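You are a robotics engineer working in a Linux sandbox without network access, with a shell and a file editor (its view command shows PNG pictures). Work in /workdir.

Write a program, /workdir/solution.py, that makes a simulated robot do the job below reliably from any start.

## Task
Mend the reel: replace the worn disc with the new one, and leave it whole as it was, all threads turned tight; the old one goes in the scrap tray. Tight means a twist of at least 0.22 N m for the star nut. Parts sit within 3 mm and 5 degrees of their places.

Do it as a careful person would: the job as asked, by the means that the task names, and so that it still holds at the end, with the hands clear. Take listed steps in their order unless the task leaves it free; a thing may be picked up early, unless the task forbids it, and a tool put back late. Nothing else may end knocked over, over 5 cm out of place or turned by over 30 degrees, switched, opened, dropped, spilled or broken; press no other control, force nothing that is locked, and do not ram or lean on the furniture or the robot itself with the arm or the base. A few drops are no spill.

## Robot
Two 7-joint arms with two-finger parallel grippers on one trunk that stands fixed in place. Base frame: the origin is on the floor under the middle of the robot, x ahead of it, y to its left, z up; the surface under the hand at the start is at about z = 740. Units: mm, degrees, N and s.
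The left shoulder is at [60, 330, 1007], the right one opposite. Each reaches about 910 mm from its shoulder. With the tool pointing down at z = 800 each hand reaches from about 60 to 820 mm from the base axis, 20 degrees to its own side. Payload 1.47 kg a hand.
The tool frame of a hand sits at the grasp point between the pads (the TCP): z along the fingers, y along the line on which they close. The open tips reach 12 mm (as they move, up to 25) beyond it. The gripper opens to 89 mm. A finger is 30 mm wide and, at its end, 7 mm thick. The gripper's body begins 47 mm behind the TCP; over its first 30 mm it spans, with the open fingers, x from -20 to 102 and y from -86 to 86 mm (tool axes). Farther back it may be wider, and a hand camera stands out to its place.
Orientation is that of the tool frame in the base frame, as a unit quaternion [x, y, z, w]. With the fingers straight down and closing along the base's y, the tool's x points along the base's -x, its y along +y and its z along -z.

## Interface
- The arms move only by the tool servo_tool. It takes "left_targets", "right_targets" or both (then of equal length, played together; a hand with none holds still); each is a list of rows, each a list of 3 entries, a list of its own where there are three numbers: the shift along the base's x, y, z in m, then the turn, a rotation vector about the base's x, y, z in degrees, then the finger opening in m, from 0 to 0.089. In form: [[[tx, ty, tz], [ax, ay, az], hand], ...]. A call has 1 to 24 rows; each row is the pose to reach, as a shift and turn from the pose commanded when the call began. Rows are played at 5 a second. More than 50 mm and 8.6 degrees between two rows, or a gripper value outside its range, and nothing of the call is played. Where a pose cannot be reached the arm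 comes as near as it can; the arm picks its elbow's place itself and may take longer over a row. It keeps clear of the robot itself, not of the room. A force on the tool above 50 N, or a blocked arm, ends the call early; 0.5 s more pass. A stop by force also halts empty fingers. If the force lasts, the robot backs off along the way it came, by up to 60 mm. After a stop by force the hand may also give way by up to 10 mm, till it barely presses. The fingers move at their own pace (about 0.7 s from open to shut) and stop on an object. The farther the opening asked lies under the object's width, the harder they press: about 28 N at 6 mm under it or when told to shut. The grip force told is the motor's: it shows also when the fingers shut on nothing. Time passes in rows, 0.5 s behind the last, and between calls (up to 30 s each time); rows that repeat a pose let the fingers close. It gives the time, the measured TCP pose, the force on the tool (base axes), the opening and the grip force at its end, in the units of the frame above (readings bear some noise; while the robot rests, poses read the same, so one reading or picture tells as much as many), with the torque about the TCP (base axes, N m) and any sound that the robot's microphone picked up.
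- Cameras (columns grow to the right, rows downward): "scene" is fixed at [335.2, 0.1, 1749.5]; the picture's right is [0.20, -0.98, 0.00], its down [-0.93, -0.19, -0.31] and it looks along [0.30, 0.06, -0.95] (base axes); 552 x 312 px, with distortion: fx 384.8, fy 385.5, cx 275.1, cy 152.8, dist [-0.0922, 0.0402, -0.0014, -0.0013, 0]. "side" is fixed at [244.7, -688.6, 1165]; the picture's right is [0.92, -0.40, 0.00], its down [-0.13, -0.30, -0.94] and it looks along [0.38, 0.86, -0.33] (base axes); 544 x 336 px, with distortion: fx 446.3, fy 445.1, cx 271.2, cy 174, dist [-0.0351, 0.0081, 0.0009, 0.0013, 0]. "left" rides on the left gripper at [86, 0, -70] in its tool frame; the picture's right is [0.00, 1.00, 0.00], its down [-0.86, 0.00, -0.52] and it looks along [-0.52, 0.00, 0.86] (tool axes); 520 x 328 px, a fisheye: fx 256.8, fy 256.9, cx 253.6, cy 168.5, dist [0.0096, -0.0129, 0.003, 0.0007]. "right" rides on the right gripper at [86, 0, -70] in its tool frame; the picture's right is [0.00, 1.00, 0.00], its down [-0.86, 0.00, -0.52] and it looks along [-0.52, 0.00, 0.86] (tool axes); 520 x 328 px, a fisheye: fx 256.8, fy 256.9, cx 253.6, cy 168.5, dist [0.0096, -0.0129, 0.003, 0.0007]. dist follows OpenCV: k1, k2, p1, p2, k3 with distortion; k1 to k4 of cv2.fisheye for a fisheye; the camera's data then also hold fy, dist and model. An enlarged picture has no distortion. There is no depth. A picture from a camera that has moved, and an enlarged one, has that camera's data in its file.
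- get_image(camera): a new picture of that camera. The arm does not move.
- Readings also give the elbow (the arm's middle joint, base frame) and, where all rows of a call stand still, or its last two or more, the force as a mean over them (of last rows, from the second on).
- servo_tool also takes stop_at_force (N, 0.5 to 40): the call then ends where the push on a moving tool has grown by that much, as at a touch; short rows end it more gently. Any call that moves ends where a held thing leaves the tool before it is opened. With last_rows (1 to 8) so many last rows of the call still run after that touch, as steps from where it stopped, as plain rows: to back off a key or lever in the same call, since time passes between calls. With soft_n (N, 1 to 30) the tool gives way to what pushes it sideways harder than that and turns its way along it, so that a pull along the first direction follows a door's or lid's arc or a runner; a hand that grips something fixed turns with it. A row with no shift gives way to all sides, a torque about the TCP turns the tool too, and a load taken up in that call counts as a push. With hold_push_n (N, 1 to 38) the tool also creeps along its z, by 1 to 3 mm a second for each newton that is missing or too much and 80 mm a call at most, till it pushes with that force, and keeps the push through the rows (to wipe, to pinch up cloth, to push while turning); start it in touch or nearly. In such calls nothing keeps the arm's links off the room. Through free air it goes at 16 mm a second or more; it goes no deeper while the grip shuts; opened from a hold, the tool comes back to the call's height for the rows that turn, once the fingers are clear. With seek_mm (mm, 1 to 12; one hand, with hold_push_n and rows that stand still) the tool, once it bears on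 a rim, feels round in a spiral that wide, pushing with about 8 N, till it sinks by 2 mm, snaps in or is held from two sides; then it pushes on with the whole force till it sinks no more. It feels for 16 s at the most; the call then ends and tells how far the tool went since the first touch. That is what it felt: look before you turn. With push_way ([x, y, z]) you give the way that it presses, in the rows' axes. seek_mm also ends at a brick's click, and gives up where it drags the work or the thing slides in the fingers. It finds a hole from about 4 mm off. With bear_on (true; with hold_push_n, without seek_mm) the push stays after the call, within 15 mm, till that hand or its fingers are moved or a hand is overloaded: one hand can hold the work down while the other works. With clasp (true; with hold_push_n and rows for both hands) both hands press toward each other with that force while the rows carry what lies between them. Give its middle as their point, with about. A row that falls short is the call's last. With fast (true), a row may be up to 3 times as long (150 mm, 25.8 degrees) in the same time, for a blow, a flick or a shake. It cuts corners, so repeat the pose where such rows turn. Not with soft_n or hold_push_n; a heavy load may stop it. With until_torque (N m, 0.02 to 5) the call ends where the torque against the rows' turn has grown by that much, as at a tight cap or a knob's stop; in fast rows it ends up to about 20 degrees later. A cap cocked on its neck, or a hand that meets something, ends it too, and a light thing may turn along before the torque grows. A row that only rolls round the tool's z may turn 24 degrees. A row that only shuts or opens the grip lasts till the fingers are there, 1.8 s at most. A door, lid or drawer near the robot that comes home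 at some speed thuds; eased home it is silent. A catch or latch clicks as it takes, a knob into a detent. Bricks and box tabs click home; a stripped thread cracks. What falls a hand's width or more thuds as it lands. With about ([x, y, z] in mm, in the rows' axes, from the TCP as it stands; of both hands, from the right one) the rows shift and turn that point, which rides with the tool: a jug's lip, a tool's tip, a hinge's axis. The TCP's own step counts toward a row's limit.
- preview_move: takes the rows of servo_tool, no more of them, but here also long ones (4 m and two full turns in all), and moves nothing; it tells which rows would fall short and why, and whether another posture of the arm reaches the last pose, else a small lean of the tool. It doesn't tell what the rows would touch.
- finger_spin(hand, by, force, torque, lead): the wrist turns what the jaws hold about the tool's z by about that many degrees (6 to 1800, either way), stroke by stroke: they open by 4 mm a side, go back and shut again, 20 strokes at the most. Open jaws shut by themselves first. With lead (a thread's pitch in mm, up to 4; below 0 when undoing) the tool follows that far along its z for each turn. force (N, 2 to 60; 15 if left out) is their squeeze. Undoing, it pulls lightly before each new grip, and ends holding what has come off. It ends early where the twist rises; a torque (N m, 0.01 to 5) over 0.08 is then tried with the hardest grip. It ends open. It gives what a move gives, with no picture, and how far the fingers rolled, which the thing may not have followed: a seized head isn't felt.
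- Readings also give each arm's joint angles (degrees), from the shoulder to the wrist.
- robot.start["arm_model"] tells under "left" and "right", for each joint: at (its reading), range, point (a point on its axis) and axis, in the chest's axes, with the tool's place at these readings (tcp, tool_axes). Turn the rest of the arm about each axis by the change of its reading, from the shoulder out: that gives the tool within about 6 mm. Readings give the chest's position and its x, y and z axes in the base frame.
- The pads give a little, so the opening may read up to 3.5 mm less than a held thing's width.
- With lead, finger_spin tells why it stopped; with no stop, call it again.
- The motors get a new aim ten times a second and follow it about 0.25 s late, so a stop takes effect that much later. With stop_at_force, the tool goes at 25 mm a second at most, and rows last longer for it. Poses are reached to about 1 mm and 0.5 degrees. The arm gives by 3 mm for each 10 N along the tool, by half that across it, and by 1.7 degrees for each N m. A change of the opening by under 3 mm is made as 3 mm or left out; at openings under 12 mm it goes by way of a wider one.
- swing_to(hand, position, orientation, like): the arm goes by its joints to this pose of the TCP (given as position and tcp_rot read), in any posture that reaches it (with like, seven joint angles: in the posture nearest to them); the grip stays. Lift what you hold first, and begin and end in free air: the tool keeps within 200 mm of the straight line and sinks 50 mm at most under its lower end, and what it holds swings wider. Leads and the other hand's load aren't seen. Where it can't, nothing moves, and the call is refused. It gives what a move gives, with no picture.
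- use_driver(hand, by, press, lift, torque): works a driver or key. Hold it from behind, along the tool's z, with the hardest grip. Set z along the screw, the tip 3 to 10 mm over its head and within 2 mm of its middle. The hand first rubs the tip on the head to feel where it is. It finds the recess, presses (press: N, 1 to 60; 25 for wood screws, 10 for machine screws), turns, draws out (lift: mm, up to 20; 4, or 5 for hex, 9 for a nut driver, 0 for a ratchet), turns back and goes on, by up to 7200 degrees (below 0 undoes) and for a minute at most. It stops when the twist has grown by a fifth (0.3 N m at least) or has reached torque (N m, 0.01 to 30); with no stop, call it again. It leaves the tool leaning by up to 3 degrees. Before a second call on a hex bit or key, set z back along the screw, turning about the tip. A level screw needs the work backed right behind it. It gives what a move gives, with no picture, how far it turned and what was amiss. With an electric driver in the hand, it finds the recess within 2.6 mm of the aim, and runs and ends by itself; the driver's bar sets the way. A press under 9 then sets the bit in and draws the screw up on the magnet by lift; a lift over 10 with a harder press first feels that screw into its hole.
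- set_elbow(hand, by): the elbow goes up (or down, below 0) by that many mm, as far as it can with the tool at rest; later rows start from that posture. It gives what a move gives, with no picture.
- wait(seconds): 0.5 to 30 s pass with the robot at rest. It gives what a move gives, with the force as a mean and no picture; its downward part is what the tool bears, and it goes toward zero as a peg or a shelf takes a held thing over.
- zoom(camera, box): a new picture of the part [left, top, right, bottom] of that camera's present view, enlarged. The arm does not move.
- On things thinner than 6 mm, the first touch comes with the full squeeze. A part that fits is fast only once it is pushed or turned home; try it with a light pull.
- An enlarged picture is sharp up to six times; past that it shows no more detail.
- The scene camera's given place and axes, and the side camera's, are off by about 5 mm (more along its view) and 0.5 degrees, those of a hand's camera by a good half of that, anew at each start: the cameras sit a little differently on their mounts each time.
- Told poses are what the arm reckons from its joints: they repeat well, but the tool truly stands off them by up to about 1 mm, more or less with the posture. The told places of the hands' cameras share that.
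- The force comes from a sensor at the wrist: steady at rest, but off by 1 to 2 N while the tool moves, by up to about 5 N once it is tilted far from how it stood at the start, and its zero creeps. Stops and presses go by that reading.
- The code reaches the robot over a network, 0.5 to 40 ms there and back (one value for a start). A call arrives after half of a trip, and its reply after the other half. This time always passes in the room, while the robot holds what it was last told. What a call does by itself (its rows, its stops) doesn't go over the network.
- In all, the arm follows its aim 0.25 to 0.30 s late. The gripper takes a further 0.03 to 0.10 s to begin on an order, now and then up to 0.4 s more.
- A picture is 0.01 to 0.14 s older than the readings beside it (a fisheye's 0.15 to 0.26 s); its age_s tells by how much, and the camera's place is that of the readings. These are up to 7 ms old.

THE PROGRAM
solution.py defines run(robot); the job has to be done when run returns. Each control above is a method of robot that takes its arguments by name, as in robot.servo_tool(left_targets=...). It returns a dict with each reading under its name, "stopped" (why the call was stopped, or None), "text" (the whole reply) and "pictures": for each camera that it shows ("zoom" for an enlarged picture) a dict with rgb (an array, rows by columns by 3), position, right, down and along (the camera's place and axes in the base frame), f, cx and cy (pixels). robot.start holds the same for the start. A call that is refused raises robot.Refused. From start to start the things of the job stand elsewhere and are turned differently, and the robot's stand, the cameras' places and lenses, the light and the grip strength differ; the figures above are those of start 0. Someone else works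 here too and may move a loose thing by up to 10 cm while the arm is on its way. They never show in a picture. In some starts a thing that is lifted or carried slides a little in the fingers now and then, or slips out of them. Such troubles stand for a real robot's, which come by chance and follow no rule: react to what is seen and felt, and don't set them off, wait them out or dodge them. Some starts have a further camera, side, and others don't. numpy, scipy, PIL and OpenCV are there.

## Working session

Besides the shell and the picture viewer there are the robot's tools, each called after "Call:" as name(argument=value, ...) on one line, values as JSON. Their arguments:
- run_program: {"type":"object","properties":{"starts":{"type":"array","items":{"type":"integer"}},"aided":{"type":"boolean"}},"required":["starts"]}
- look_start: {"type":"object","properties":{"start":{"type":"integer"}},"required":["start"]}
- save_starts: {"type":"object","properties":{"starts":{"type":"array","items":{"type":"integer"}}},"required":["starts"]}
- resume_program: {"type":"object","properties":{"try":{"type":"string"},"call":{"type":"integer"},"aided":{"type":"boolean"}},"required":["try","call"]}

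Start 0 reads:
clock: 0.0
left_position: [337.4, 198.8, 1128.5]
left_tcp_rot: [0.0, 1.0, 0.0, 0.001]
left_ft_force: [0.0, 0.0, 0.0]
left_moment: [0.0, 0.0, 0.0]
left_width: 88.9
left_finger_force: 0.0
left_joint angles: [63.5, -36.2, -24.5, 118.7, -14.3, 94.8, -137.9]
left_elbow: [19.0, 459.9, 1272.0]
right_position: [440.9, -141.3, 1035.6]
right_tcp_rot: [0.0, 1.0, 0.0, 0.0]
right_ft_force: [0.0, 0.0, 0.0]
right_moment: [0.0, 0.0, 0.0]
right_width: 88.9
right_finger_force: 0.1
right_joint angles: [84.3, -17.7, -50.9, 116.5, -14.1, 75.3, -141.6]
right_elbow: [94.9, -390.9, 1296.0]
chest position: [0.1, 0.1, 1006.8]
chest axes: [[1.0, 0.0004, 0.0], [-0.0004, 1.0, 0.0], [0.0, 0.0, 1.0]]
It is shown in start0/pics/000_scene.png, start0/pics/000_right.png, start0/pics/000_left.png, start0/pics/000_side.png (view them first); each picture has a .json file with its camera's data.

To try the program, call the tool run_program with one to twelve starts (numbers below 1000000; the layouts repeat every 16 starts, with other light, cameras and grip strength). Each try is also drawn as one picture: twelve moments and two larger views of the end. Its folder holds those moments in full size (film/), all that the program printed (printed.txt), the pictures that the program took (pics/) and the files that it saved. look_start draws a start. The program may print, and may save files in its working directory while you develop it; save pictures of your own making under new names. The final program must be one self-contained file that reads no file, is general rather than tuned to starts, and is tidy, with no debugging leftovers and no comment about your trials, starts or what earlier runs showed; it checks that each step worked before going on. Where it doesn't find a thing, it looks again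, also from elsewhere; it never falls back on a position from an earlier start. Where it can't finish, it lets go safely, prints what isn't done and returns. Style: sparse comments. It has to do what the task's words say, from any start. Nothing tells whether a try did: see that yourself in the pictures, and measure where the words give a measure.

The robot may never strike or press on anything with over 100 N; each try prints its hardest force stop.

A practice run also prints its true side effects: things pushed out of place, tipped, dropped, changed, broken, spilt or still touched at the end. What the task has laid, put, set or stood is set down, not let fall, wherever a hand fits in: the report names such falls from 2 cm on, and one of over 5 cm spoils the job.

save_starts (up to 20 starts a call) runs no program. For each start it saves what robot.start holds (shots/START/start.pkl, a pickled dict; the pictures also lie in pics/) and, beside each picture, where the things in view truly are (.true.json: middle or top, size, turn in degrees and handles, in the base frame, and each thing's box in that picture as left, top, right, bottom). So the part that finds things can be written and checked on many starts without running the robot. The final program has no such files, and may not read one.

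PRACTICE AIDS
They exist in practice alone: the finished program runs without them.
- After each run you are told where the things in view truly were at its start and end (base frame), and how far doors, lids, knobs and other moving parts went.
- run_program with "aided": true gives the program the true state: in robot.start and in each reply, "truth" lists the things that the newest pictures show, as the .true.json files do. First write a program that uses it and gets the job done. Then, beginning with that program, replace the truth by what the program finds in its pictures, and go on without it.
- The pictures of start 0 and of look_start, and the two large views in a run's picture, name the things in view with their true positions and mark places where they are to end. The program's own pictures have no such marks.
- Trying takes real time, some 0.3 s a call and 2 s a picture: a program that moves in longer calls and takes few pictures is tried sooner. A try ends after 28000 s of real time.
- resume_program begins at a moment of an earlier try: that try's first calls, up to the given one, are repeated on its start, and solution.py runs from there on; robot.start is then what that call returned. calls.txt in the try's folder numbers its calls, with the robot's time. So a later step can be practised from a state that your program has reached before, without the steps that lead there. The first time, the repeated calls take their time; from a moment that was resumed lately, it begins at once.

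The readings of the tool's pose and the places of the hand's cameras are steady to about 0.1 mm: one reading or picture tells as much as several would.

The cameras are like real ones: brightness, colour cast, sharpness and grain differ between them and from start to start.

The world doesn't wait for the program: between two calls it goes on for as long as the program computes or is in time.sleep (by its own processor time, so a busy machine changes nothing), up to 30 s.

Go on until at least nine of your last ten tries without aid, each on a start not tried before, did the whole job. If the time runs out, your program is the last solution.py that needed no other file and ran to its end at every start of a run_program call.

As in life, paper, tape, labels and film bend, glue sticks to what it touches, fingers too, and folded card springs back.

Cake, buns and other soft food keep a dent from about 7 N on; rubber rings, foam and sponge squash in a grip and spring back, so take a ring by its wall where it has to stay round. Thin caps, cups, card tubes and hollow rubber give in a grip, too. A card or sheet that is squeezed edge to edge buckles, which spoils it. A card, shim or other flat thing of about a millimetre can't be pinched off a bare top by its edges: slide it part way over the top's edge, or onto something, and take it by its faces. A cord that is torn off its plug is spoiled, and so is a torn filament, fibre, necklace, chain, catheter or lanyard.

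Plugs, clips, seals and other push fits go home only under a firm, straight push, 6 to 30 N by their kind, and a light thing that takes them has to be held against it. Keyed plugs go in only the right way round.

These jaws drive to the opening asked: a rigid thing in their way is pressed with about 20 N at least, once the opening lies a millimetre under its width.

```bash
cd /workdir; ls -laR . | head -60; cat start0/pics/*.json | head -150
```

```text
.:
total 16
drwxr-xr-x  4 agent agent 4096 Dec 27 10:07 .
drwxr-xr-x 22 root  root  4096 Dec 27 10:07 ..
drwxr-xr-x  2 agent agent 4096 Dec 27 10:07 pics
drwxr-xr-x  3 agent agent 4096 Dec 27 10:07 start0

./pics:
total 8
drwxr-xr-x 2 agent agent 4096 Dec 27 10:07 .
drwxr-xr-x 4 agent agent 4096 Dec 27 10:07 ..

./start0:
total 12
drwxr-xr-x 3 agent agent 4096 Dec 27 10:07 .
drwxr-xr-x 4 agent agent 4096 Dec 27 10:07 ..
drwxr-xr-x 2 agent agent 4096 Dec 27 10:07 pics

./start0/pics:
total 956
drwxr-xr-x 2 agent agent   4096 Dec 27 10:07 .
drwxr-xr-x 3 agent agent   4096 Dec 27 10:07 ..
-rw-r--r-- 1 agent agent    265 Jan  1  1970 000_left.json
-rw-r--r-- 1 agent agent 262776 Jan  1  1970 000_left.png
-rw-r--r-- 1 agent agent    267 Jan  1  1970 000_right.json
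-rw-r--r-- 1 agent agent 219190 Jan  1  1970 000_right.png
-rw-r--r-- 1 agent agent    274 Jan  1  1970 000_scene.json
-rw-r--r-- 1 agent agent 222266 Jan  1  1970 000_scene.png
-rw-r--r-- 1 agent agent    274 Jan  1  1970 000_side.json
-rw-r--r-- 1 agent agent 238970 Jan  1  1970 000_side.png
{"position": [250.4, 198.9, 1199.0], "right": [0.0, 1.0, -0.0008], "down": [0.8553, 0.0003, 0.5181], "along": [0.5181, -0.0007, -0.8553], "f": 256.8, "cx": 253.6, "cy": 168.5, "fy": 256.9, "dist": [0.0096, -0.0129, 0.003, 0.0007], "model": "fisheye", "age_s": 0.23}{"position": [354.2, -141.1, 1105.2], "right": [0.0007, 1.0, 0.0], "down": [0.8555, -0.0005, 0.5176], "along": [0.5176, -0.0003, -0.8555], "f": 256.8, "cx": 253.6, "cy": 168.5, "fy": 256.9, "dist": [0.0096, -0.0129, 0.003, 0.0007], "model": "fisheye", "age_s": 0.239}{"position": [335.2, 0.1, 1749.5], "right": [0.1955, -0.9807, 0.0], "down": [-0.9322, -0.1859, -0.3105], "along": [0.3045, 0.0607, -0.9506], "f": 384.8, "cx": 275.1, "cy": 152.8, "fy": 385.5, "dist": [-0.0922, 0.0402, -0.0014, -0.0013, 0], "model": "radial", "age_s": 0.084}{"position": [244.7, -688.6, 1165.0], "right": [0.915, -0.4033, 0.0], "down": [-0.1326, -0.3009, -0.9444], "along": [0.3809, 0.8642, -0.3288], "f": 446.3, "cx": 271.2, "cy": 174.0, "fy": 445.1, "dist": [-0.0351, 0.0081, 0.0009, 0.0013, 0], "model": "radial", "age_s": 0.069}
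```

View /workdir/start0/pics/000_scene.png

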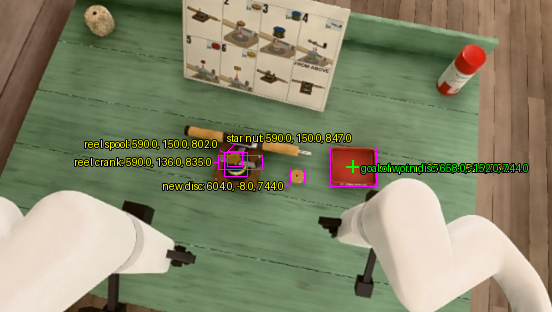

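View /workdir/start0/pics/000_right.png

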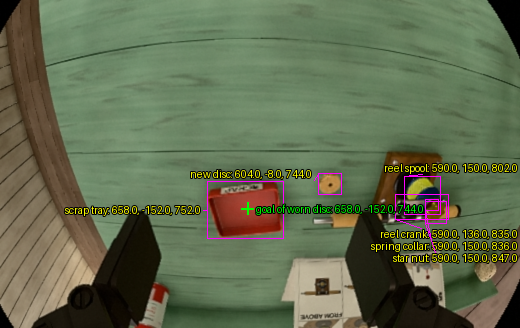

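View /workdir/start0/pics/000_left.png

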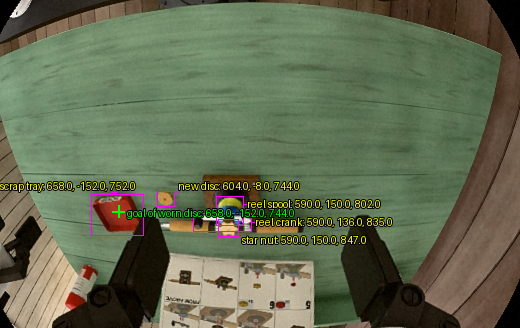

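View /workdir/start0/pics/000_side.png

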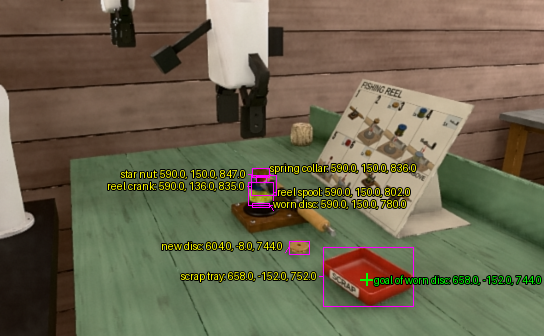

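Call:
save_starts(starts=[0,1,2,3,4,5,6,7,8,9,10,11,12,13,14,15])

```text
shots/0: start.pkl, pics/000_scene.true.json, pics/000_right.true.json, pics/000_left.true.json, pics/000_side.true.json
shots/1: start.pkl, pics/000_scene.true.json, pics/000_right.true.json, pics/000_left.true.json, pics/000_side.true.json
shots/2: start.pkl, pics/000_scene.true.json, pics/000_right.true.json, pics/000_left.true.json, pics/000_side.true.json
shots/3: start.pkl, pics/000_scene.true.json, pics/000_right.true.json, pics/000_left.true.json, pics/000_side.true.json
shots/4: start.pkl, pics/000_scene.true.json, pics/000_right.true.json, pics/000_left.true.json, pics/000_side.true.json
shots/5: start.pkl, pics/000_scene.true.json, pics/000_right.true.json, pics/000_left.true.json, pics/000_side.true.json
shots/6: start.pkl, pics/000_scene.true.json, pics/000_right.true.json, pics/000_left.true.json, pics/000_side.true.json
shots/7: start.pkl, pics/000_scene.true.json, pics/000_right.true.json, pics/000_left.true.json, pics/000_side.true.json
shots/8: start.pkl, pics/000_scene.true.json, pics/000_right.true.json, pics/000_left.true.json, pics/000_side.true.json
shots/9: start.pkl, pics/000_scene.true.json, pics/000_right.true.json, pics/000_left.true.json, pics/000_side.true.json
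shots/10: start.pkl, pics/000_scene.true.json, pics/000_right.true.json, pics/000_left.true.json, pics/000_side.true.json
shots/11: start.pkl, pics/000_scene.true.json, pics/000_right.true.json, pics/000_left.true.json, pics/000_side.true.json
shots/12: start.pkl, pics/000_scene.true.json, pics/000_right.true.json, pics/000_left.true.json, pics/000_side.true.json
shots/13: start.pkl, pics/000_scene.true.json, pics/000_right.true.json, pics/000_left.true.json, pics/000_side.true.json
shots/14: start.pkl, pics/000_scene.true.json, pics/000_right.true.json, pics/000_left.true.json, pics/000_side.true.json
shots/15: start.pkl, pics/000_scene.true.json, pics/000_right.true.json, pics/000_left.true.json, pics/000_side.true.json
```

```bash
cd /workdir; nproc; free -g; python3 -c "import cv2, scipy, numpy; print(cv2.__version__, scipy.__version__, numpy.__version__)"; python3 --version; pip list 2>/dev/null
```

```text
2
               total        used        free      shared  buff/cache   available
Mem:               3           0           3           0           0           3
Swap:              0           0           0
4.12.0 1.16.1 2.3.5
Python 3.13.15
```

```bash
cd /workdir; ls shots/0 shots/0/pics; cat shots/0/pics/000_side.true.json; echo; cat shots/0/pics/000_scene.true.json; echo; python3 -c "
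import pickle
s=pickle.load(open('shots/0/start.pkl','rb'))
for k,v in s.items():
    if k=='pictures':
        for c,p in v.items(): print(c,{a:(b if a!='rgb' else b.shape) for a,b in p.items()})
    else: print(k,repr(v))
"
```

```text
shots/0:
pics
start.pkl

shots/0/pics:
000_left.json
000_left.png
000_left.true.json
000_right.json
000_right.png
000_right.true.json
000_scene.json
000_scene.png
000_scene.true.json
000_side.json
000_side.png
000_side.true.json
{"time_s": 0.0, "things": [{"name": "new disc", "centre": [604.0, -8.0, 744.0], "size": [38.0, 38.0, 9.0], "yaw": 118.0, "tilt": 0, "foot_top_z": [740.0, 749.0], "box": [289, 241, 309, 254]}, {"name": "reel spool", "centre": [590.0, 150.0, 802.0], "size": [54.0, 54.0, 34.0], "yaw": -90.0, "tilt": 0, "foot_top_z": [785.0, 819.0], "box": [248, 182, 273, 205]}, {"name": "reel crank", "centre": [590.0, 136.0, 835.0], "size": [110.0, 22.0, 32.0], "yaw": -90.0, "tilt": 0, "foot_top_z": [819.0, 851.0], "box": [251, 175, 276, 195]}, {"name": "spring collar", "centre": [590.0, 150.0, 836.0], "size": [22.0, 22.0, 10.0], "yaw": -90.0, "tilt": 0, "foot_top_z": [831.0, 841.0], "box": [256, 176, 266, 182]}, {"name": "star nut", "centre": [590.0, 150.0, 847.0], "size": [37.0, 33.0, 13.0], "yaw": -90.0, "tilt": 0, "foot_top_z": [841.0, 854.0], "box": [252, 168, 269, 177]}, {"name": "worn disc", "centre": [590.0, 150.0, 780.0], "size": [38.0, 38.0, 9.0], "yaw": -90.0, "tilt": 0, "foot_top_z": [776.0, 785.0], "box": [252, 203, 269, 207]}, {"name": "scrap tray", "top": [658.0, -152.0, 744.0], "size": [110.0, 90.0], "yaw": -81.0}, {"name": "scrap tray", "centre": [658.0, -152.0, 752.0], "size": [120.0, 100.0, 24.0], "yaw": -81.0, "tilt": 0, "foot_top_z": [740.0, 764.0], "box": [323, 247, 413, 306]}]}
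{"time_s": 0.0, "things": [{"name": "new disc", "centre": [604.0, -8.0, 744.0], "size": [38.0, 38.0, 9.0], "yaw": 118.0, "tilt": 0, "foot_top_z": [740.0, 749.0], "box": [290, 169, 304, 183]}, {"name": "reel spool", "centre": [590.0, 150.0, 802.0], "size": [54.0, 54.0, 34.0], "yaw": -90.0, "tilt": 0, "foot_top_z": [785.0, 819.0], "box": [224, 152, 247, 176]}, {"name": "reel crank", "centre": [590.0, 136.0, 835.0], "size": [110.0, 22.0, 32.0], "yaw": -90.0, "tilt": 0, "foot_top_z": [819.0, 851.0], "box": [218, 155, 262, 169]}, {"name": "spring collar", "centre": [590.0, 150.0, 836.0], "size": [22.0, 22.0, 10.0], "yaw": -90.0, "tilt": 0, "foot_top_z": [831.0, 841.0]}, {"name": "star nut", "centre": [590.0, 150.0, 847.0], "size": [37.0, 33.0, 13.0], "yaw": -90.0, "tilt": 0, "foot_top_z": [841.0, 854.0], "box": [227, 151, 242, 166]}, {"name": "worn disc", "centre": [590.0, 150.0, 780.0], "size": [38.0, 38.0, 9.0], "yaw": -90.0, "tilt": 0, "foot_top_z": [776.0, 785.0]}, {"name": "scrap tray", "top": [658.0, -152.0, 744.0], "size": [110.0, 90.0], "yaw": -81.0}, {"name": "scrap tray", "centre": [658.0, -152.0, 752.0], "size": [120.0, 100.0, 24.0], "yaw": -81.0, "tilt": 0, "foot_top_z": [740.0, 764.0], "box": [330, 147, 376, 186]}]}
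stopped None
text 'clock: 0.0\nleft_position: [337.4, 198.8, 1128.5]\nleft_tcp_rot: [0.0, 1.0, 0.0, 0.001]\nleft_ft_force: [0.0, 0.0, 0.0]\nleft_moment: [0.0, 0.0, 0.0]\nleft_width: 88.9\nleft_finger_force: 0.0\nleft_joint angles: [63.5, -36.2, -24.5, 118.7, -14.3, 94.8, -137.9]\nleft_elbow: [19.0, 459.9, 1272.0]\nright_position: [440.9, -141.3, 1035.6]\nright_tcp_rot: [0.0, 1.0, 0.0, 0.0]\nright_ft_force: [0.0, 0.0, 0.0]\nright_moment: [0.0, 0.0, 0.0]\nright_width: 88.9\nright_finger_force: 0.1\nright_joint angles: [84.3, -17.7, -50.9, 116.5, -14.1, 75.3, -141.6]\nright_elbow: [94.9, -390.9, 1296.0]\nchest position: [0.1, 0.1, 1006.8]\nchest axes: [[1.0, 0.0004, 0.0], [-0.0004, 1.0, 0.0], [0.0, 0.0, 1.0]]'
clock 0.0
left_position [337.4, 198.8, 1128.5]
left_tcp_rot [0.0, 1.0, 0.0, 0.001]
left_ft_force [0.0, 0.0, 0.0]
left_moment [0.0, 0.0, 0.0]
left_width 88.9
left_finger_force 0.0
left_joint angles [63.5, -36.2, -24.5, 118.7, -14.3, 94.8, -137.9]
left_elbow [19.0, 459.9, 1272.0]
right_position [440.9, -141.3, 1035.6]
right_tcp_rot [0.0, 1.0, 0.0, 0.0]
right_ft_force [0.0, 0.0, 0.0]
right_moment [0.0, 0.0, 0.0]
right_width 88.9
right_finger_force 0.1
right_joint angles [84.3, -17.7, -50.9, 116.5, -14.1, 75.3, -141.6]
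right_elbow [94.9, -390.9, 1296.0]
chest position [0.1, 0.1, 1006.8]
chest axes [[1.0, 0.0004, 0.0], [-0.0004, 1.0, 0.0], [0.0, 0.0, 1.0]]
scene {'position': array([3.3520e+02, 1.0000e-01, 1.7495e+03]), 'right': array([ 0.1955, -0.9807,  0.    ]), 'down': array([-0.9322, -0.1859, -0.3105]), 'along': array([ 0.3045,  0.0607, -0.9506]), 'f': 384.8, 'cx': 275.1, 'cy': 152.8, 'fy': 385.5, 'dist': array([-0.0922,  0.0402, -0.0014, -0.0013,  0.    ]), 'model': 'radial', 'age_s': 0.084, 'rgb': (312, 552, 3)}
right {'position': array([ 354.2, -141.1, 1105.2]), 'right': array([7.e-04, 1.e+00, 0.e+00]), 'down': array([ 8.555e-01, -5.000e-04,  5.176e-01]), 'along': array([ 5.176e-01, -3.000e-04, -8.555e-01]), 'f': 256.8, 'cx': 253.6, 'cy': 168.5, 'fy': 256.9, 'dist': array([ 0.0096, -0.0129,  0.003 ,  0.0007]), 'model': 'fisheye', 'age_s': 0.239, 'rgb': (328, 520, 3)}
left {'position': array([ 250.4,  198.9, 1199. ]), 'right': array([ 0.e+00,  1.e+00, -8.e-04]), 'down': array([8.553e-01, 3.000e-04, 5.181e-01]), 'along': array([ 5.181e-01, -7.000e-04, -8.553e-01]), 'f': 256.8, 'cx': 253.6, 'cy': 168.5, 'fy': 256.9, 'dist': array([ 0.0096, -0.0129,  0.003 ,  0.0007]), 'model': 'fisheye', 'age_s': 0.23, 'rgb': (328, 520, 3)}
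side {'position': array([ 244.7, -688.6, 1165. ]), 'right': array([ 0.915 , -0.4033,  0.    ]), 'down': array([-0.1326, -0.3009, -0.9444]), 'along': array([ 0.3809,  0.8642, -0.3288]), 'f': 446.3, 'cx': 271.2, 'cy': 174.0, 'fy': 445.1, 'dist': array([-0.0351,  0.0081,  0.0009,  0.0013,  0.    ]), 'model': 'radial', 'age_s': 0.069, 'rgb': (336, 544, 3)}
arm_model {'left': {'at': [63.52, -36.22, -24.51, 118.71, -14.26, 94.76, -137.88], 'range': [[-175.0, 175.0], [-116.0, 118.0], [-175.0, 175.0], [-3.0, 181.0], [-175.0, 175.0], [-95.0, 178.0], [-175.0, 175.0]], 'point': [[60.0, 330.0, 0.0], [60.0, 330.0, 0.0], [-17.2, 485.0, 236.4], [19.5, 460.2, 264.6], [280.8, 249.7, 368.2], [280.8, 249.7, 368.2], [337.3, 198.8, 271.3]], 'axis': [[0.0, 0.0, -1.0], [0.8951, 0.446, 0.0], [0.2635, -0.5289, -0.8068], [0.6651, 0.7053, -0.2451], [-0.7394, 0.6681, -0.0839], [0.6704, 0.742, 0.0004], [-0.0009, 0.0004, 1.0]], 'slides': [False, False, False, False, False, False, False], 'tcp': [337.4, 198.7, 121.5], 'tool_axes': [[-1.0, -0.0004, -0.0009], [-0.0004, 1.0, -0.0004], [0.0009, -0.0004, -1.0]]}, 'right': {'at': [84.25, -17.67, -50.89, 116.45, -14.08, 75.31, -141.64], 'range': [[-175.0, 175.0], [-116.0, 118.0], [-175.0, 175.0], [-3.0, 181.0], [-175.0, 175.0], [-95.0, 178.0], [-175.0, 175.0]], 'point': [[60.0, -330.0, 0.0], [60.0, -330.0, 0.0], [51.1, -418.5, 279.2], [94.8, -391.1, 289.2], [381.2, -188.5, 275.3], [381.2, -188.5, 275.3], [440.9, -141.3, 178.3]], 'axis': [[0.0, 0.0, 1.0], [-0.995, 0.1001, 0.0], [-0.0304, -0.3019, 0.9528], [-0.5537, 0.7988, 0.2355], [0.7586, 0.6004, -0.253], [-0.6206, 0.7841, 0.0001], [0.0003, 0.0004, -1.0]], 'slides': [False, False, False, False, False, False, False], 'tcp': [440.9, -141.2, 28.5], 'tool_axes': [[-1.0, -0.0001, -0.0003], [-0.0001, 1.0, 0.0004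], [0.0003, 0.0004, -1.0]]}}
```

```bash
cd /workdir; python3 -c "
import pickle,json,glob
from PIL import Image
import numpy as np
ims=[]
for i in range(16):
    s=pickle.load(open(f'shots/{i}/start.pkl','rb'))
    ims.append(s['pictures']['scene']['rgb'])
    print(i,list(s['pictures']),s['left_position'],s['right_position'],s['pictures']['scene']['position'],s['pictures']['scene']['rgb'].shape, s['chest position'])
    seen={}
    for f in glob.glob(f'shots/{i}/pics/*.true.json'):
        d=json.load(open(f))
        for t in (d if isinstance(d,list) else d.get('things',[])):
            seen[t['name']]=t
    for n,t in sorted(seen.items()): print('    ',{k:v for k,v in t.items() if k!='box'})
H=max(a.shape[0] for a in ims);W=max(a.shape[1] for a in ims)
for k in range(2):
  M=np.zeros((H*4,W*2,3),np.uint8)
  for j,a in enumerate(ims[k*8:k*8+8]):
    M[(j//2)*H:(j//2)*H+a.shape[0],(j%2)*W:(j%2)*W+a.shape[1]]=a
  Image.fromarray(M).save(f'm{k}.png')
"
```

```text
0 ['scene', 'right', 'left', 'side'] [337.4, 198.8, 1128.5] [440.9, -141.3, 1035.6] [3.3520e+02 1.0000e-01 1.7495e+03] (312, 552, 3) [0.1, 0.1, 1006.8]
     {'name': 'new disc', 'centre': [604.0, -8.0, 744.0], 'size': [38.0, 38.0, 9.0], 'yaw': 118.0, 'tilt': 0, 'foot_top_z': [740.0, 749.0]}
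     {'name': 'reel crank', 'centre': [590.0, 136.0, 835.0], 'size': [110.0, 22.0, 32.0], 'yaw': -90.0, 'tilt': 0, 'foot_top_z': [819.0, 851.0]}
     {'name': 'reel spool', 'centre': [590.0, 150.0, 802.0], 'size': [54.0, 54.0, 34.0], 'yaw': -90.0, 'tilt': 0, 'foot_top_z': [785.0, 819.0]}
     {'name': 'scrap tray', 'centre': [658.0, -152.0, 752.0], 'size': [120.0, 100.0, 24.0], 'yaw': -81.0, 'tilt': 0, 'foot_top_z': [740.0, 764.0]}
     {'name': 'spring collar', 'centre': [590.0, 150.0, 836.0], 'size': [22.0, 22.0, 10.0], 'yaw': -90.0, 'tilt': 0, 'foot_top_z': [831.0, 841.0]}
     {'name': 'star nut', 'centre': [590.0, 150.0, 847.0], 'size': [37.0, 33.0, 13.0], 'yaw': -90.0, 'tilt': 0, 'foot_top_z': [841.0, 854.0]}
     {'name': 'worn disc', 'centre': [590.0, 150.0, 780.0], 'size': [38.0, 38.0, 9.0], 'yaw': -90.0, 'tilt': 0, 'foot_top_z': [776.0, 785.0]}
1 ['scene', 'right', 'left', 'side'] [429.4, 172.5, 1078.0] [361.1, -151.0, 1115.3] [ 233.8  120.3 1739.4] (312, 552, 3) [0.1, 0.1, 1007.0]
     {'name': 'new disc', 'centre': [509.0, -244.0, 744.0], 'size': [38.0, 38.0, 9.0], 'yaw': 130.0, 'tilt': 0, 'foot_top_z': [740.0, 749.0]}
     {'name': 'reel crank', 'centre': [590.0, 36.0, 835.0], 'size': [110.0, 22.0, 32.0], 'yaw': -90.0, 'tilt': 0, 'foot_top_z': [819.0, 851.0]}
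     {'name': 'reel spool', 'centre': [590.0, 50.0, 802.0], 'size': [54.0, 54.0, 34.0], 'yaw': -90.0, 'tilt': 0, 'foot_top_z': [785.0, 819.0]}
     {'name': 'scrap tray', 'top': [696.0, -198.0, 744.0], 'size': [110.0, 90.0], 'yaw': -88.0}
     {'name': 'spring collar', 'centre': [590.0, 50.0, 836.0], 'size': [22.0, 22.0, 10.0], 'yaw': -90.0, 'tilt': 0, 'foot_top_z': [831.0, 841.0]}
     {'name': 'star nut', 'centre': [590.0, 50.0, 847.0], 'size': [37.0, 33.0, 13.0], 'yaw': -90.0, 'tilt': 0, 'foot_top_z': [841.0, 854.0]}
     {'name': 'worn disc', 'centre': [590.0, 50.0, 780.0], 'size': [38.0, 38.0, 9.0], 'yaw': -90.0, 'tilt': 0, 'foot_top_z': [776.0, 785.0]}
2 ['scene', 'right', 'left', 'side'] [390.0, 248.8, 1048.6] [389.5, -38.8, 1059.2] [ 348.9   21.5 1726. ] (312, 552, 3) [-0.1, 0.1, 1006.9]
     {'name': 'new disc', 'centre': [646.0, 45.0, 744.0], 'size': [38.0, 38.0, 9.0], 'yaw': 178.0, 'tilt': 0, 'foot_top_z': [740.0, 749.0]}
     {'name': 'reel crank', 'centre': [640.0, 186.0, 835.0], 'size': [110.0, 22.0, 32.0], 'yaw': -90.0, 'tilt': 0, 'foot_top_z': [819.0, 851.0]}
     {'name': 'reel spool', 'centre': [640.0, 200.0, 802.0], 'size': [54.0, 54.0, 34.0], 'yaw': -90.0, 'tilt': 0, 'foot_top_z': [785.0, 819.0]}
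     {'name': 'scrap tray', 'centre': [653.0, -77.0, 752.0], 'size': [120.0, 100.0, 24.0], 'yaw': 180.0, 'tilt': 0, 'foot_top_z': [740.0, 764.0]}
     {'name': 'spring collar', 'centre': [640.0, 200.0, 836.0], 'size': [22.0, 22.0, 10.0], 'yaw': -90.0, 'tilt': 0, 'foot_top_z': [831.0, 841.0]}
     {'name': 'star nut', 'centre': [640.0, 200.0, 847.0], 'size': [37.0, 33.0, 13.0], 'yaw': -90.0, 'tilt': 0, 'foot_top_z': [841.0, 854.0]}
     {'name': 'worn disc', 'centre': [640.0, 200.0, 780.0], 'size': [38.0, 38.0, 9.0], 'yaw': -90.0, 'tilt': 0, 'foot_top_z': [776.0, 785.0]}
3 ['scene', 'right', 'left', 'side'] [358.5, 157.6, 1119.6] [374.1, -115.4, 1074.8] [ 272.6 -585.2 1401.3] (312, 552, 3) [-0.1, 0.0, 1007.0]
     {'name': 'new disc', 'centre': [545.0, -9.0, 744.0], 'size': [38.0, 38.0, 9.0], 'yaw': 163.0, 'tilt': 0, 'foot_top_z': [740.0, 749.0]}
     {'name': 'reel crank', 'centre': [640.0, 86.0, 835.0], 'size': [110.0, 22.0, 32.0], 'yaw': -90.0, 'tilt': 0, 'foot_top_z': [819.0, 851.0]}
     {'name': 'reel spool', 'centre': [640.0, 100.0, 802.0], 'size': [54.0, 54.0, 34.0], 'yaw': -90.0, 'tilt': 0, 'foot_top_z': [785.0, 819.0]}
     {'name': 'scrap tray', 'centre': [664.0, -145.0, 752.0], 'size': [120.0, 100.0, 24.0], 'yaw': 105.0, 'tilt': 0, 'foot_top_z': [740.0, 764.0]}
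     {'name': 'star nut', 'centre': [640.0, 100.0, 847.0], 'size': [37.0, 33.0, 13.0], 'yaw': -90.0, 'tilt': 0, 'foot_top_z': [841.0, 854.0]}
4 ['scene', 'right', 'left', 'side'] [415.7, 204.1, 1038.1] [384.4, -71.3, 1060.5] [ 410.4   -4.  1804.2] (312, 552, 3) [0.2, 0.0, 1007.0]
     {'name': 'new disc', 'centre': [476.0, 60.0, 744.0], 'size': [38.0, 38.0, 9.0], 'yaw': -57.0, 'tilt': 0, 'foot_top_z': [740.0, 749.0]}
     {'name': 'reel crank', 'centre': [640.0, 136.0, 835.0], 'size': [110.0, 22.0, 32.0], 'yaw': -90.0, 'tilt': 0, 'foot_top_z': [819.0, 851.0]}
     {'name': 'reel spool', 'centre': [640.0, 150.0, 802.0], 'size': [54.0, 54.0, 34.0], 'yaw': -90.0, 'tilt': 0, 'foot_top_z': [785.0, 819.0]}
     {'name': 'scrap tray', 'centre': [516.0, -119.0, 752.0], 'size': [120.0, 100.0, 24.0], 'yaw': -63.0, 'tilt': 0, 'foot_top_z': [740.0, 764.0]}
     {'name': 'spring collar', 'centre': [640.0, 150.0, 836.0], 'size': [22.0, 22.0, 10.0], 'yaw': -90.0, 'tilt': 0, 'foot_top_z': [831.0, 841.0]}
     {'name': 'star nut', 'centre': [640.0, 150.0, 847.0], 'size': [37.0, 33.0, 13.0], 'yaw': -90.0, 'tilt': 0, 'foot_top_z': [841.0, 854.0]}
     {'name': 'worn disc', 'centre': [640.0, 150.0, 780.0], 'size': [38.0, 38.0, 9.0], 'yaw': -90.0, 'tilt': 0, 'foot_top_z': [776.0, 785.0]}
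5 ['scene', 'right', 'left', 'side'] [346.2, 184.4, 1102.3] [373.4, -115.9, 1085.7] [ 190.5  147.3 1699.1] (312, 552, 3) [0.0, 0.0, 1007.1]
     {'name': 'new disc', 'centre': [601.0, -11.0, 744.0], 'size': [38.0, 38.0, 9.0], 'yaw': -84.0, 'tilt': 0, 'foot_top_z': [740.0, 749.0]}
     {'name': 'reel crank', 'centre': [590.0, 86.0, 835.0], 'size': [110.0, 22.0, 32.0], 'yaw': -90.0, 'tilt': 0, 'foot_top_z': [819.0, 851.0]}
     {'name': 'reel spool', 'centre': [590.0, 100.0, 802.0], 'size': [54.0, 54.0, 34.0], 'yaw': -90.0, 'tilt': 0, 'foot_top_z': [785.0, 819.0]}
     {'name': 'scrap tray', 'centre': [467.0, -69.0, 752.0], 'size': [120.0, 100.0, 24.0], 'yaw': -105.0, 'tilt': 0, 'foot_top_z': [740.0, 764.0]}
     {'name': 'spring collar', 'centre': [590.0, 100.0, 836.0], 'size': [22.0, 22.0, 10.0], 'yaw': -90.0, 'tilt': 0, 'foot_top_z': [831.0, 841.0]}
     {'name': 'star nut', 'centre': [590.0, 100.0, 847.0], 'size': [37.0, 33.0, 13.0], 'yaw': -90.0, 'tilt': 0, 'foot_top_z': [841.0, 854.0]}
     {'name': 'worn disc', 'centre': [590.0, 100.0, 780.0], 'size': [38.0, 38.0, 9.0], 'yaw': -90.0, 'tilt': 0, 'foot_top_z': [776.0, 785.0]}
6 ['scene', 'right', 'left', 'side'] [347.7, 181.3, 1142.2] [380.7, -93.7, 1088.1] [ 434.7  -63.3 1771.7] (312, 552, 3) [-0.2, -0.1, 1007.0]
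     {'name': 'new disc', 'centre': [512.0, -64.0, 744.0], 'size': [38.0, 38.0, 9.0], 'yaw': -20.0, 'tilt': 0, 'foot_top_z': [740.0, 749.0]}
     {'name': 'reel crank', 'centre': [640.0, 86.0, 835.0], 'size': [110.0, 22.0, 32.0], 'yaw': -90.0, 'tilt': 0, 'foot_top_z': [819.0, 851.0]}
     {'name': 'reel spool', 'centre': [640.0, 100.0, 802.0], 'size': [54.0, 54.0, 34.0], 'yaw': -90.0, 'tilt': 0, 'foot_top_z': [785.0, 819.0]}
     {'name': 'scrap tray', 'centre': [657.0, -142.0, 752.0], 'size': [120.0, 100.0, 24.0], 'yaw': -67.0, 'tilt': 0, 'foot_top_z': [740.0, 764.0]}
     {'name': 'spring collar', 'centre': [640.0, 100.0, 836.0], 'size': [22.0, 22.0, 10.0], 'yaw': -90.0, 'tilt': 0, 'foot_top_z': [831.0, 841.0]}
     {'name': 'star nut', 'centre': [640.0, 100.0, 847.0], 'size': [37.0, 33.0, 13.0], 'yaw': -90.0, 'tilt': 0, 'foot_top_z': [841.0, 854.0]}
     {'name': 'worn disc', 'centre': [640.0, 100.0, 780.0], 'size': [38.0, 38.0, 9.0], 'yaw': -90.0, 'tilt': 0, 'foot_top_z': [776.0, 785.0]}
7 ['scene', 'right', 'left', 'side'] [393.6, 243.4, 1103.1] [379.0, -98.5, 1115.6] [ 311.1  129.7 1732.2] (312, 552, 3) [0.0, 0.1, 1007.2]
     {'name': 'new disc', 'centre': [673.0, -109.0, 744.0], 'size': [38.0, 38.0, 9.0], 'yaw': 85.0, 'tilt': 0, 'foot_top_z': [740.0, 749.0]}
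     {'name': 'reel crank', 'centre': [640.0, 86.0, 835.0], 'size': [110.0, 22.0, 32.0], 'yaw': -90.0, 'tilt': 0, 'foot_top_z': [819.0, 851.0]}
     {'name': 'reel spool', 'centre': [640.0, 100.0, 802.0], 'size': [54.0, 54.0, 34.0], 'yaw': -90.0, 'tilt': 0, 'foot_top_z': [785.0, 819.0]}
     {'name': 'scrap tray', 'centre': [559.0, -123.0, 752.0], 'size': [120.0, 100.0, 24.0], 'yaw': 178.0, 'tilt': 0, 'foot_top_z': [740.0, 764.0]}
     {'name': 'spring collar', 'centre': [640.0, 100.0, 836.0], 'size': [22.0, 22.0, 10.0], 'yaw': -90.0, 'tilt': 0, 'foot_top_z': [831.0, 841.0]}
     {'name': 'star nut', 'centre': [640.0, 100.0, 847.0], 'size': [37.0, 33.0, 13.0], 'yaw': -90.0, 'tilt': 0, 'foot_top_z': [841.0, 854.0]}
8 ['scene', 'right', 'left', 'side'] [353.9, 167.5, 1126.8] [369.0, -129.6, 1078.2] [ 286.1  102.9 1796.9] (312, 552, 3) [-0.1, -0.1, 1007.2]
     {'name': 'new disc', 'centre': [408.0, 42.0, 744.0], 'size': [38.0, 38.0, 9.0], 'yaw': 70.0, 'tilt': 0, 'foot_top_z': [740.0, 749.0]}
     {'name': 'reel crank', 'centre': [590.0, 36.0, 835.0], 'size': [110.0, 22.0, 32.0], 'yaw': -90.0, 'tilt': 0, 'foot_top_z': [819.0, 851.0]}
     {'name': 'reel spool', 'centre': [590.0, 50.0, 802.0], 'size': [54.0, 54.0, 34.0], 'yaw': -90.0, 'tilt': 0, 'foot_top_z': [785.0, 819.0]}
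     {'name': 'scrap tray', 'centre': [634.0, -238.0, 752.0], 'size': [120.0, 100.0, 24.0], 'yaw': -121.0, 'tilt': 0, 'foot_top_z': [740.0, 764.0]}
     {'name': 'spring collar', 'centre': [590.0, 50.0, 836.0], 'size': [22.0, 22.0, 10.0], 'yaw': -90.0, 'tilt': 0, 'foot_top_z': [831.0, 841.0]}
     {'name': 'star nut', 'centre': [590.0, 50.0, 847.0], 'size': [37.0, 33.0, 13.0], 'yaw': -90.0, 'tilt': 0, 'foot_top_z': [841.0, 854.0]}
     {'name': 'worn disc', 'centre': [590.0, 50.0, 780.0], 'size': [38.0, 38.0, 9.0], 'yaw': -90.0, 'tilt': 0, 'foot_top_z': [776.0, 785.0]}
9 ['scene', 'right', 'left', 'side'] [373.2, 119.3, 1136.8] [364.0, -145.4, 1124.6] [ 424.6    5.9 1809.1] (312, 552, 3) [0.1, 0.0, 1006.9]
     {'name': 'new disc', 'centre': [477.0, -2.0, 744.0], 'size': [38.0, 38.0, 9.0], 'yaw': 33.0, 'tilt': 0, 'foot_top_z': [740.0, 749.0]}
     {'name': 'reel crank', 'centre': [590.0, 36.0, 835.0], 'size': [110.0, 22.0, 32.0], 'yaw': -90.0, 'tilt': 0, 'foot_top_z': [819.0, 851.0]}
     {'name': 'reel spool', 'centre': [590.0, 50.0, 802.0], 'size': [54.0, 54.0, 34.0], 'yaw': -90.0, 'tilt': 0, 'foot_top_z': [785.0, 819.0]}
     {'name': 'scrap tray', 'centre': [574.0, -191.0, 752.0], 'size': [120.0, 100.0, 24.0], 'yaw': 66.0, 'tilt': 0, 'foot_top_z': [740.0, 764.0]}
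     {'name': 'spring collar', 'centre': [590.0, 50.0, 836.0], 'size': [22.0, 22.0, 10.0], 'yaw': -90.0, 'tilt': 0, 'foot_top_z': [831.0, 841.0]}
     {'name': 'star nut', 'centre': [590.0, 50.0, 847.0], 'size': [37.0, 33.0, 13.0], 'yaw': -90.0, 'tilt': 0, 'foot_top_z': [841.0, 854.0]}
     {'name': 'worn disc', 'centre': [590.0, 50.0, 780.0], 'size': [38.0, 38.0, 9.0], 'yaw': -90.0, 'tilt': 0, 'foot_top_z': [776.0, 785.0]}
10 ['scene', 'right', 'left', 'side'] [363.7, 146.0, 1127.5] [374.9, -111.8, 1124.3] [  551.2 -1167.2  1140.6] (312, 552, 3) [0.0, 0.1, 1007.0]
     {'name': 'new disc', 'centre': [501.0, -183.0, 744.0], 'size': [38.0, 38.0, 9.0], 'yaw': -138.0, 'tilt': 0, 'foot_top_z': [740.0, 749.0]}
     {'name': 'reel crank', 'centre': [590.0, 86.0, 835.0], 'size': [110.0, 22.0, 32.0], 'yaw': -90.0, 'tilt': 0, 'foot_top_z': [819.0, 851.0]}
     {'name': 'reel spool', 'centre': [590.0, 100.0, 802.0], 'size': [54.0, 54.0, 34.0], 'yaw': -90.0, 'tilt': 0, 'foot_top_z': [785.0, 819.0]}
     {'name': 'scrap tray', 'top': [691.0, -177.0, 744.0], 'size': [110.0, 90.0], 'yaw': -56.0}
     {'name': 'spring collar', 'centre': [590.0, 100.0, 836.0], 'size': [22.0, 22.0, 10.0], 'yaw': -90.0, 'tilt': 0, 'foot_top_z': [831.0, 841.0]}
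     {'name': 'star nut', 'centre': [590.0, 100.0, 847.0], 'size': [37.0, 33.0, 13.0], 'yaw': -90.0, 'tilt': 0, 'foot_top_z': [841.0, 854.0]}
     {'name': 'worn disc', 'centre': [590.0, 100.0, 780.0], 'size': [38.0, 38.0, 9.0], 'yaw': -90.0, 'tilt': 0, 'foot_top_z': [776.0, 785.0]}
11 ['scene', 'right', 'left', 'side'] [396.5, 240.1, 1059.3] [379.7, -95.6, 1125.8] [ 532.5 -892.  1617.8] (312, 552, 3) [0.0, 0.1, 1007.0]
     {'name': 'new disc', 'centre': [770.0, -57.0, 744.0], 'size': [38.0, 38.0, 9.0], 'yaw': -179.0, 'tilt': 0, 'foot_top_z': [740.0, 749.0]}
     {'name': 'reel crank', 'centre': [690.0, 136.0, 835.0], 'size': [110.0, 22.0, 32.0], 'yaw': -90.0, 'tilt': 0, 'foot_top_z': [819.0, 851.0]}
     {'name': 'reel spool', 'centre': [690.0, 150.0, 802.0], 'size': [54.0, 54.0, 34.0], 'yaw': -90.0, 'tilt': 0, 'foot_top_z': [785.0, 819.0]}
     {'name': 'scrap tray', 'centre': [612.0, -79.0, 752.0], 'size': [120.0, 100.0, 24.0], 'yaw': -61.0, 'tilt': 0, 'foot_top_z': [740.0, 764.0]}
     {'name': 'spring collar', 'centre': [690.0, 150.0, 836.0], 'size': [22.0, 22.0, 10.0], 'yaw': -90.0, 'tilt': 0, 'foot_top_z': [831.0, 841.0]}
     {'name': 'star nut', 'centre': [690.0, 150.0, 847.0], 'size': [37.0, 33.0, 13.0], 'yaw': -90.0, 'tilt': 0, 'foot_top_z': [841.0, 854.0]}
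     {'name': 'worn disc', 'centre': [690.0, 150.0, 780.0], 'size': [38.0, 38.0, 9.0], 'yaw': -90.0, 'tilt': 0, 'foot_top_z': [776.0, 785.0]}
12 ['scene', 'right', 'left', 'side'] [340.7, 192.0, 1139.1] [364.7, -143.0, 1117.8] [ 207.9    3.9 1694.3] (312, 552, 3) [0.0, 0.0, 1006.9]
     {'name': 'new disc', 'centre': [499.0, 50.0, 744.0], 'size': [38.0, 38.0, 9.0], 'yaw': 4.0, 'tilt': 0, 'foot_top_z': [740.0, 749.0]}
     {'name': 'reel crank', 'centre': [590.0, 36.0, 835.0], 'size': [110.0, 22.0, 32.0], 'yaw': -90.0, 'tilt': 0, 'foot_top_z': [819.0, 851.0]}
     {'name': 'reel spool', 'centre': [590.0, 50.0, 802.0], 'size': [54.0, 54.0, 34.0], 'yaw': -90.0, 'tilt': 0, 'foot_top_z': [785.0, 819.0]}
     {'name': 'scrap tray', 'centre': [589.0, -188.0, 752.0], 'size': [120.0, 100.0, 24.0], 'yaw': 143.0, 'tilt': 0, 'foot_top_z': [740.0, 764.0]}
     {'name': 'spring collar', 'centre': [590.0, 50.0, 836.0], 'size': [22.0, 22.0, 10.0], 'yaw': -90.0, 'tilt': 0, 'foot_top_z': [831.0, 841.0]}
     {'name': 'star nut', 'centre': [590.0, 50.0, 847.0], 'size': [37.0, 33.0, 13.0], 'yaw': -90.0, 'tilt': 0, 'foot_top_z': [841.0, 854.0]}
     {'name': 'worn disc', 'centre': [590.0, 50.0, 780.0], 'size': [38.0, 38.0, 9.0], 'yaw': -90.0, 'tilt': 0, 'foot_top_z': [776.0, 785.0]}
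13 ['scene', 'right', 'left', 'side'] [367.4, 281.6, 1113.3] [386.9, -60.4, 1082.3] [ 350.3   50.6 1735.1] (312, 552, 3) [0.1, 0.0, 1007.0]
     {'name': 'new disc', 'centre': [486.0, 29.0, 744.0], 'size': [38.0, 38.0, 9.0], 'yaw': 119.0, 'tilt': 0, 'foot_top_z': [740.0, 749.0]}
     {'name': 'reel crank', 'centre': [590.0, 136.0, 835.0], 'size': [110.0, 22.0, 32.0], 'yaw': -90.0, 'tilt': 0, 'foot_top_z': [819.0, 851.0]}
     {'name': 'reel spool', 'centre': [590.0, 150.0, 802.0], 'size': [54.0, 54.0, 34.0], 'yaw': -90.0, 'tilt': 0, 'foot_top_z': [785.0, 819.0]}
     {'name': 'scrap tray', 'centre': [533.0, -116.0, 752.0], 'size': [120.0, 100.0, 24.0], 'yaw': -170.0, 'tilt': 0, 'foot_top_z': [740.0, 764.0]}
     {'name': 'spring collar', 'centre': [590.0, 150.0, 836.0], 'size': [22.0, 22.0, 10.0], 'yaw': -90.0, 'tilt': 0, 'foot_top_z': [831.0, 841.0]}
     {'name': 'star nut', 'centre': [590.0, 150.0, 847.0], 'size': [37.0, 33.0, 13.0], 'yaw': -90.0, 'tilt': 0, 'foot_top_z': [841.0, 854.0]}
     {'name': 'worn disc', 'centre': [590.0, 150.0, 780.0], 'size': [38.0, 38.0, 9.0], 'yaw': -90.0, 'tilt': 0, 'foot_top_z': [776.0, 785.0]}
14 ['scene', 'right', 'left', 'side'] [388.8, 250.9, 1138.6] [384.5, -74.8, 1128.3] [ 363.7  254.9 1690.9] (312, 552, 3) [0.0, -0.1, 1006.9]
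     {'name': 'new disc', 'centre': [631.0, 30.0, 744.0], 'size': [38.0, 38.0, 9.0], 'yaw': 103.0, 'tilt': 0, 'foot_top_z': [740.0, 749.0]}
     {'name': 'reel crank', 'centre': [640.0, 186.0, 835.0], 'size': [110.0, 22.0, 32.0], 'yaw': -90.0, 'tilt': 0, 'foot_top_z': [819.0, 851.0]}
     {'name': 'reel spool', 'centre': [640.0, 200.0, 802.0], 'size': [54.0, 54.0, 34.0], 'yaw': -90.0, 'tilt': 0, 'foot_top_z': [785.0, 819.0]}
     {'name': 'scrap tray', 'centre': [583.0, -89.0, 752.0], 'size': [120.0, 100.0, 24.0], 'yaw': -114.0, 'tilt': 0, 'foot_top_z': [740.0, 764.0]}
     {'name': 'spring collar', 'centre': [640.0, 200.0, 836.0], 'size': [22.0, 22.0, 10.0], 'yaw': -90.0, 'tilt': 0, 'foot_top_z': [831.0, 841.0]}
     {'name': 'star nut', 'centre': [640.0, 200.0, 847.0], 'size': [37.0, 33.0, 13.0], 'yaw': -90.0, 'tilt': 0, 'foot_top_z': [841.0, 854.0]}
     {'name': 'worn disc', 'centre': [640.0, 200.0, 780.0], 'size': [38.0, 38.0, 9.0], 'yaw': -90.0, 'tilt': 0, 'foot_top_z': [776.0, 785.0]}
15 ['scene', 'right', 'left', 'side'] [389.3, 250.4, 1086.9] [384.9, -69.0, 1120.6] [ 396.8 -125.1 1754.4] (312, 552, 3) [-0.1, -0.1, 1007.1]
     {'name': 'new disc', 'centre': [607.0, -1.0, 744.0], 'size': [38.0, 38.0, 9.0], 'yaw': 146.0, 'tilt': 0, 'foot_top_z': [740.0, 749.0]}
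     {'name': 'reel crank', 'centre': [640.0, 136.0, 835.0], 'size': [110.0, 22.0, 32.0], 'yaw': -90.0, 'tilt': 0, 'foot_top_z': [819.0, 851.0]}
     {'name': 'reel spool', 'centre': [640.0, 150.0, 802.0], 'size': [54.0, 54.0, 34.0], 'yaw': -90.0, 'tilt': 0, 'foot_top_z': [785.0, 819.0]}
     {'name': 'scrap tray', 'centre': [560.0, -146.0, 752.0], 'size': [120.0, 100.0, 24.0], 'yaw': -57.0, 'tilt': 0, 'foot_top_z': [740.0, 764.0]}
     {'name': 'spring collar', 'centre': [640.0, 150.0, 836.0], 'size': [22.0, 22.0, 10.0], 'yaw': -90.0, 'tilt': 0, 'foot_top_z': [831.0, 841.0]}
     {'name': 'star nut', 'centre': [640.0, 150.0, 847.0], 'size': [37.0, 33.0, 13.0], 'yaw': -90.0, 'tilt': 0, 'foot_top_z': [841.0, 854.0]}
```

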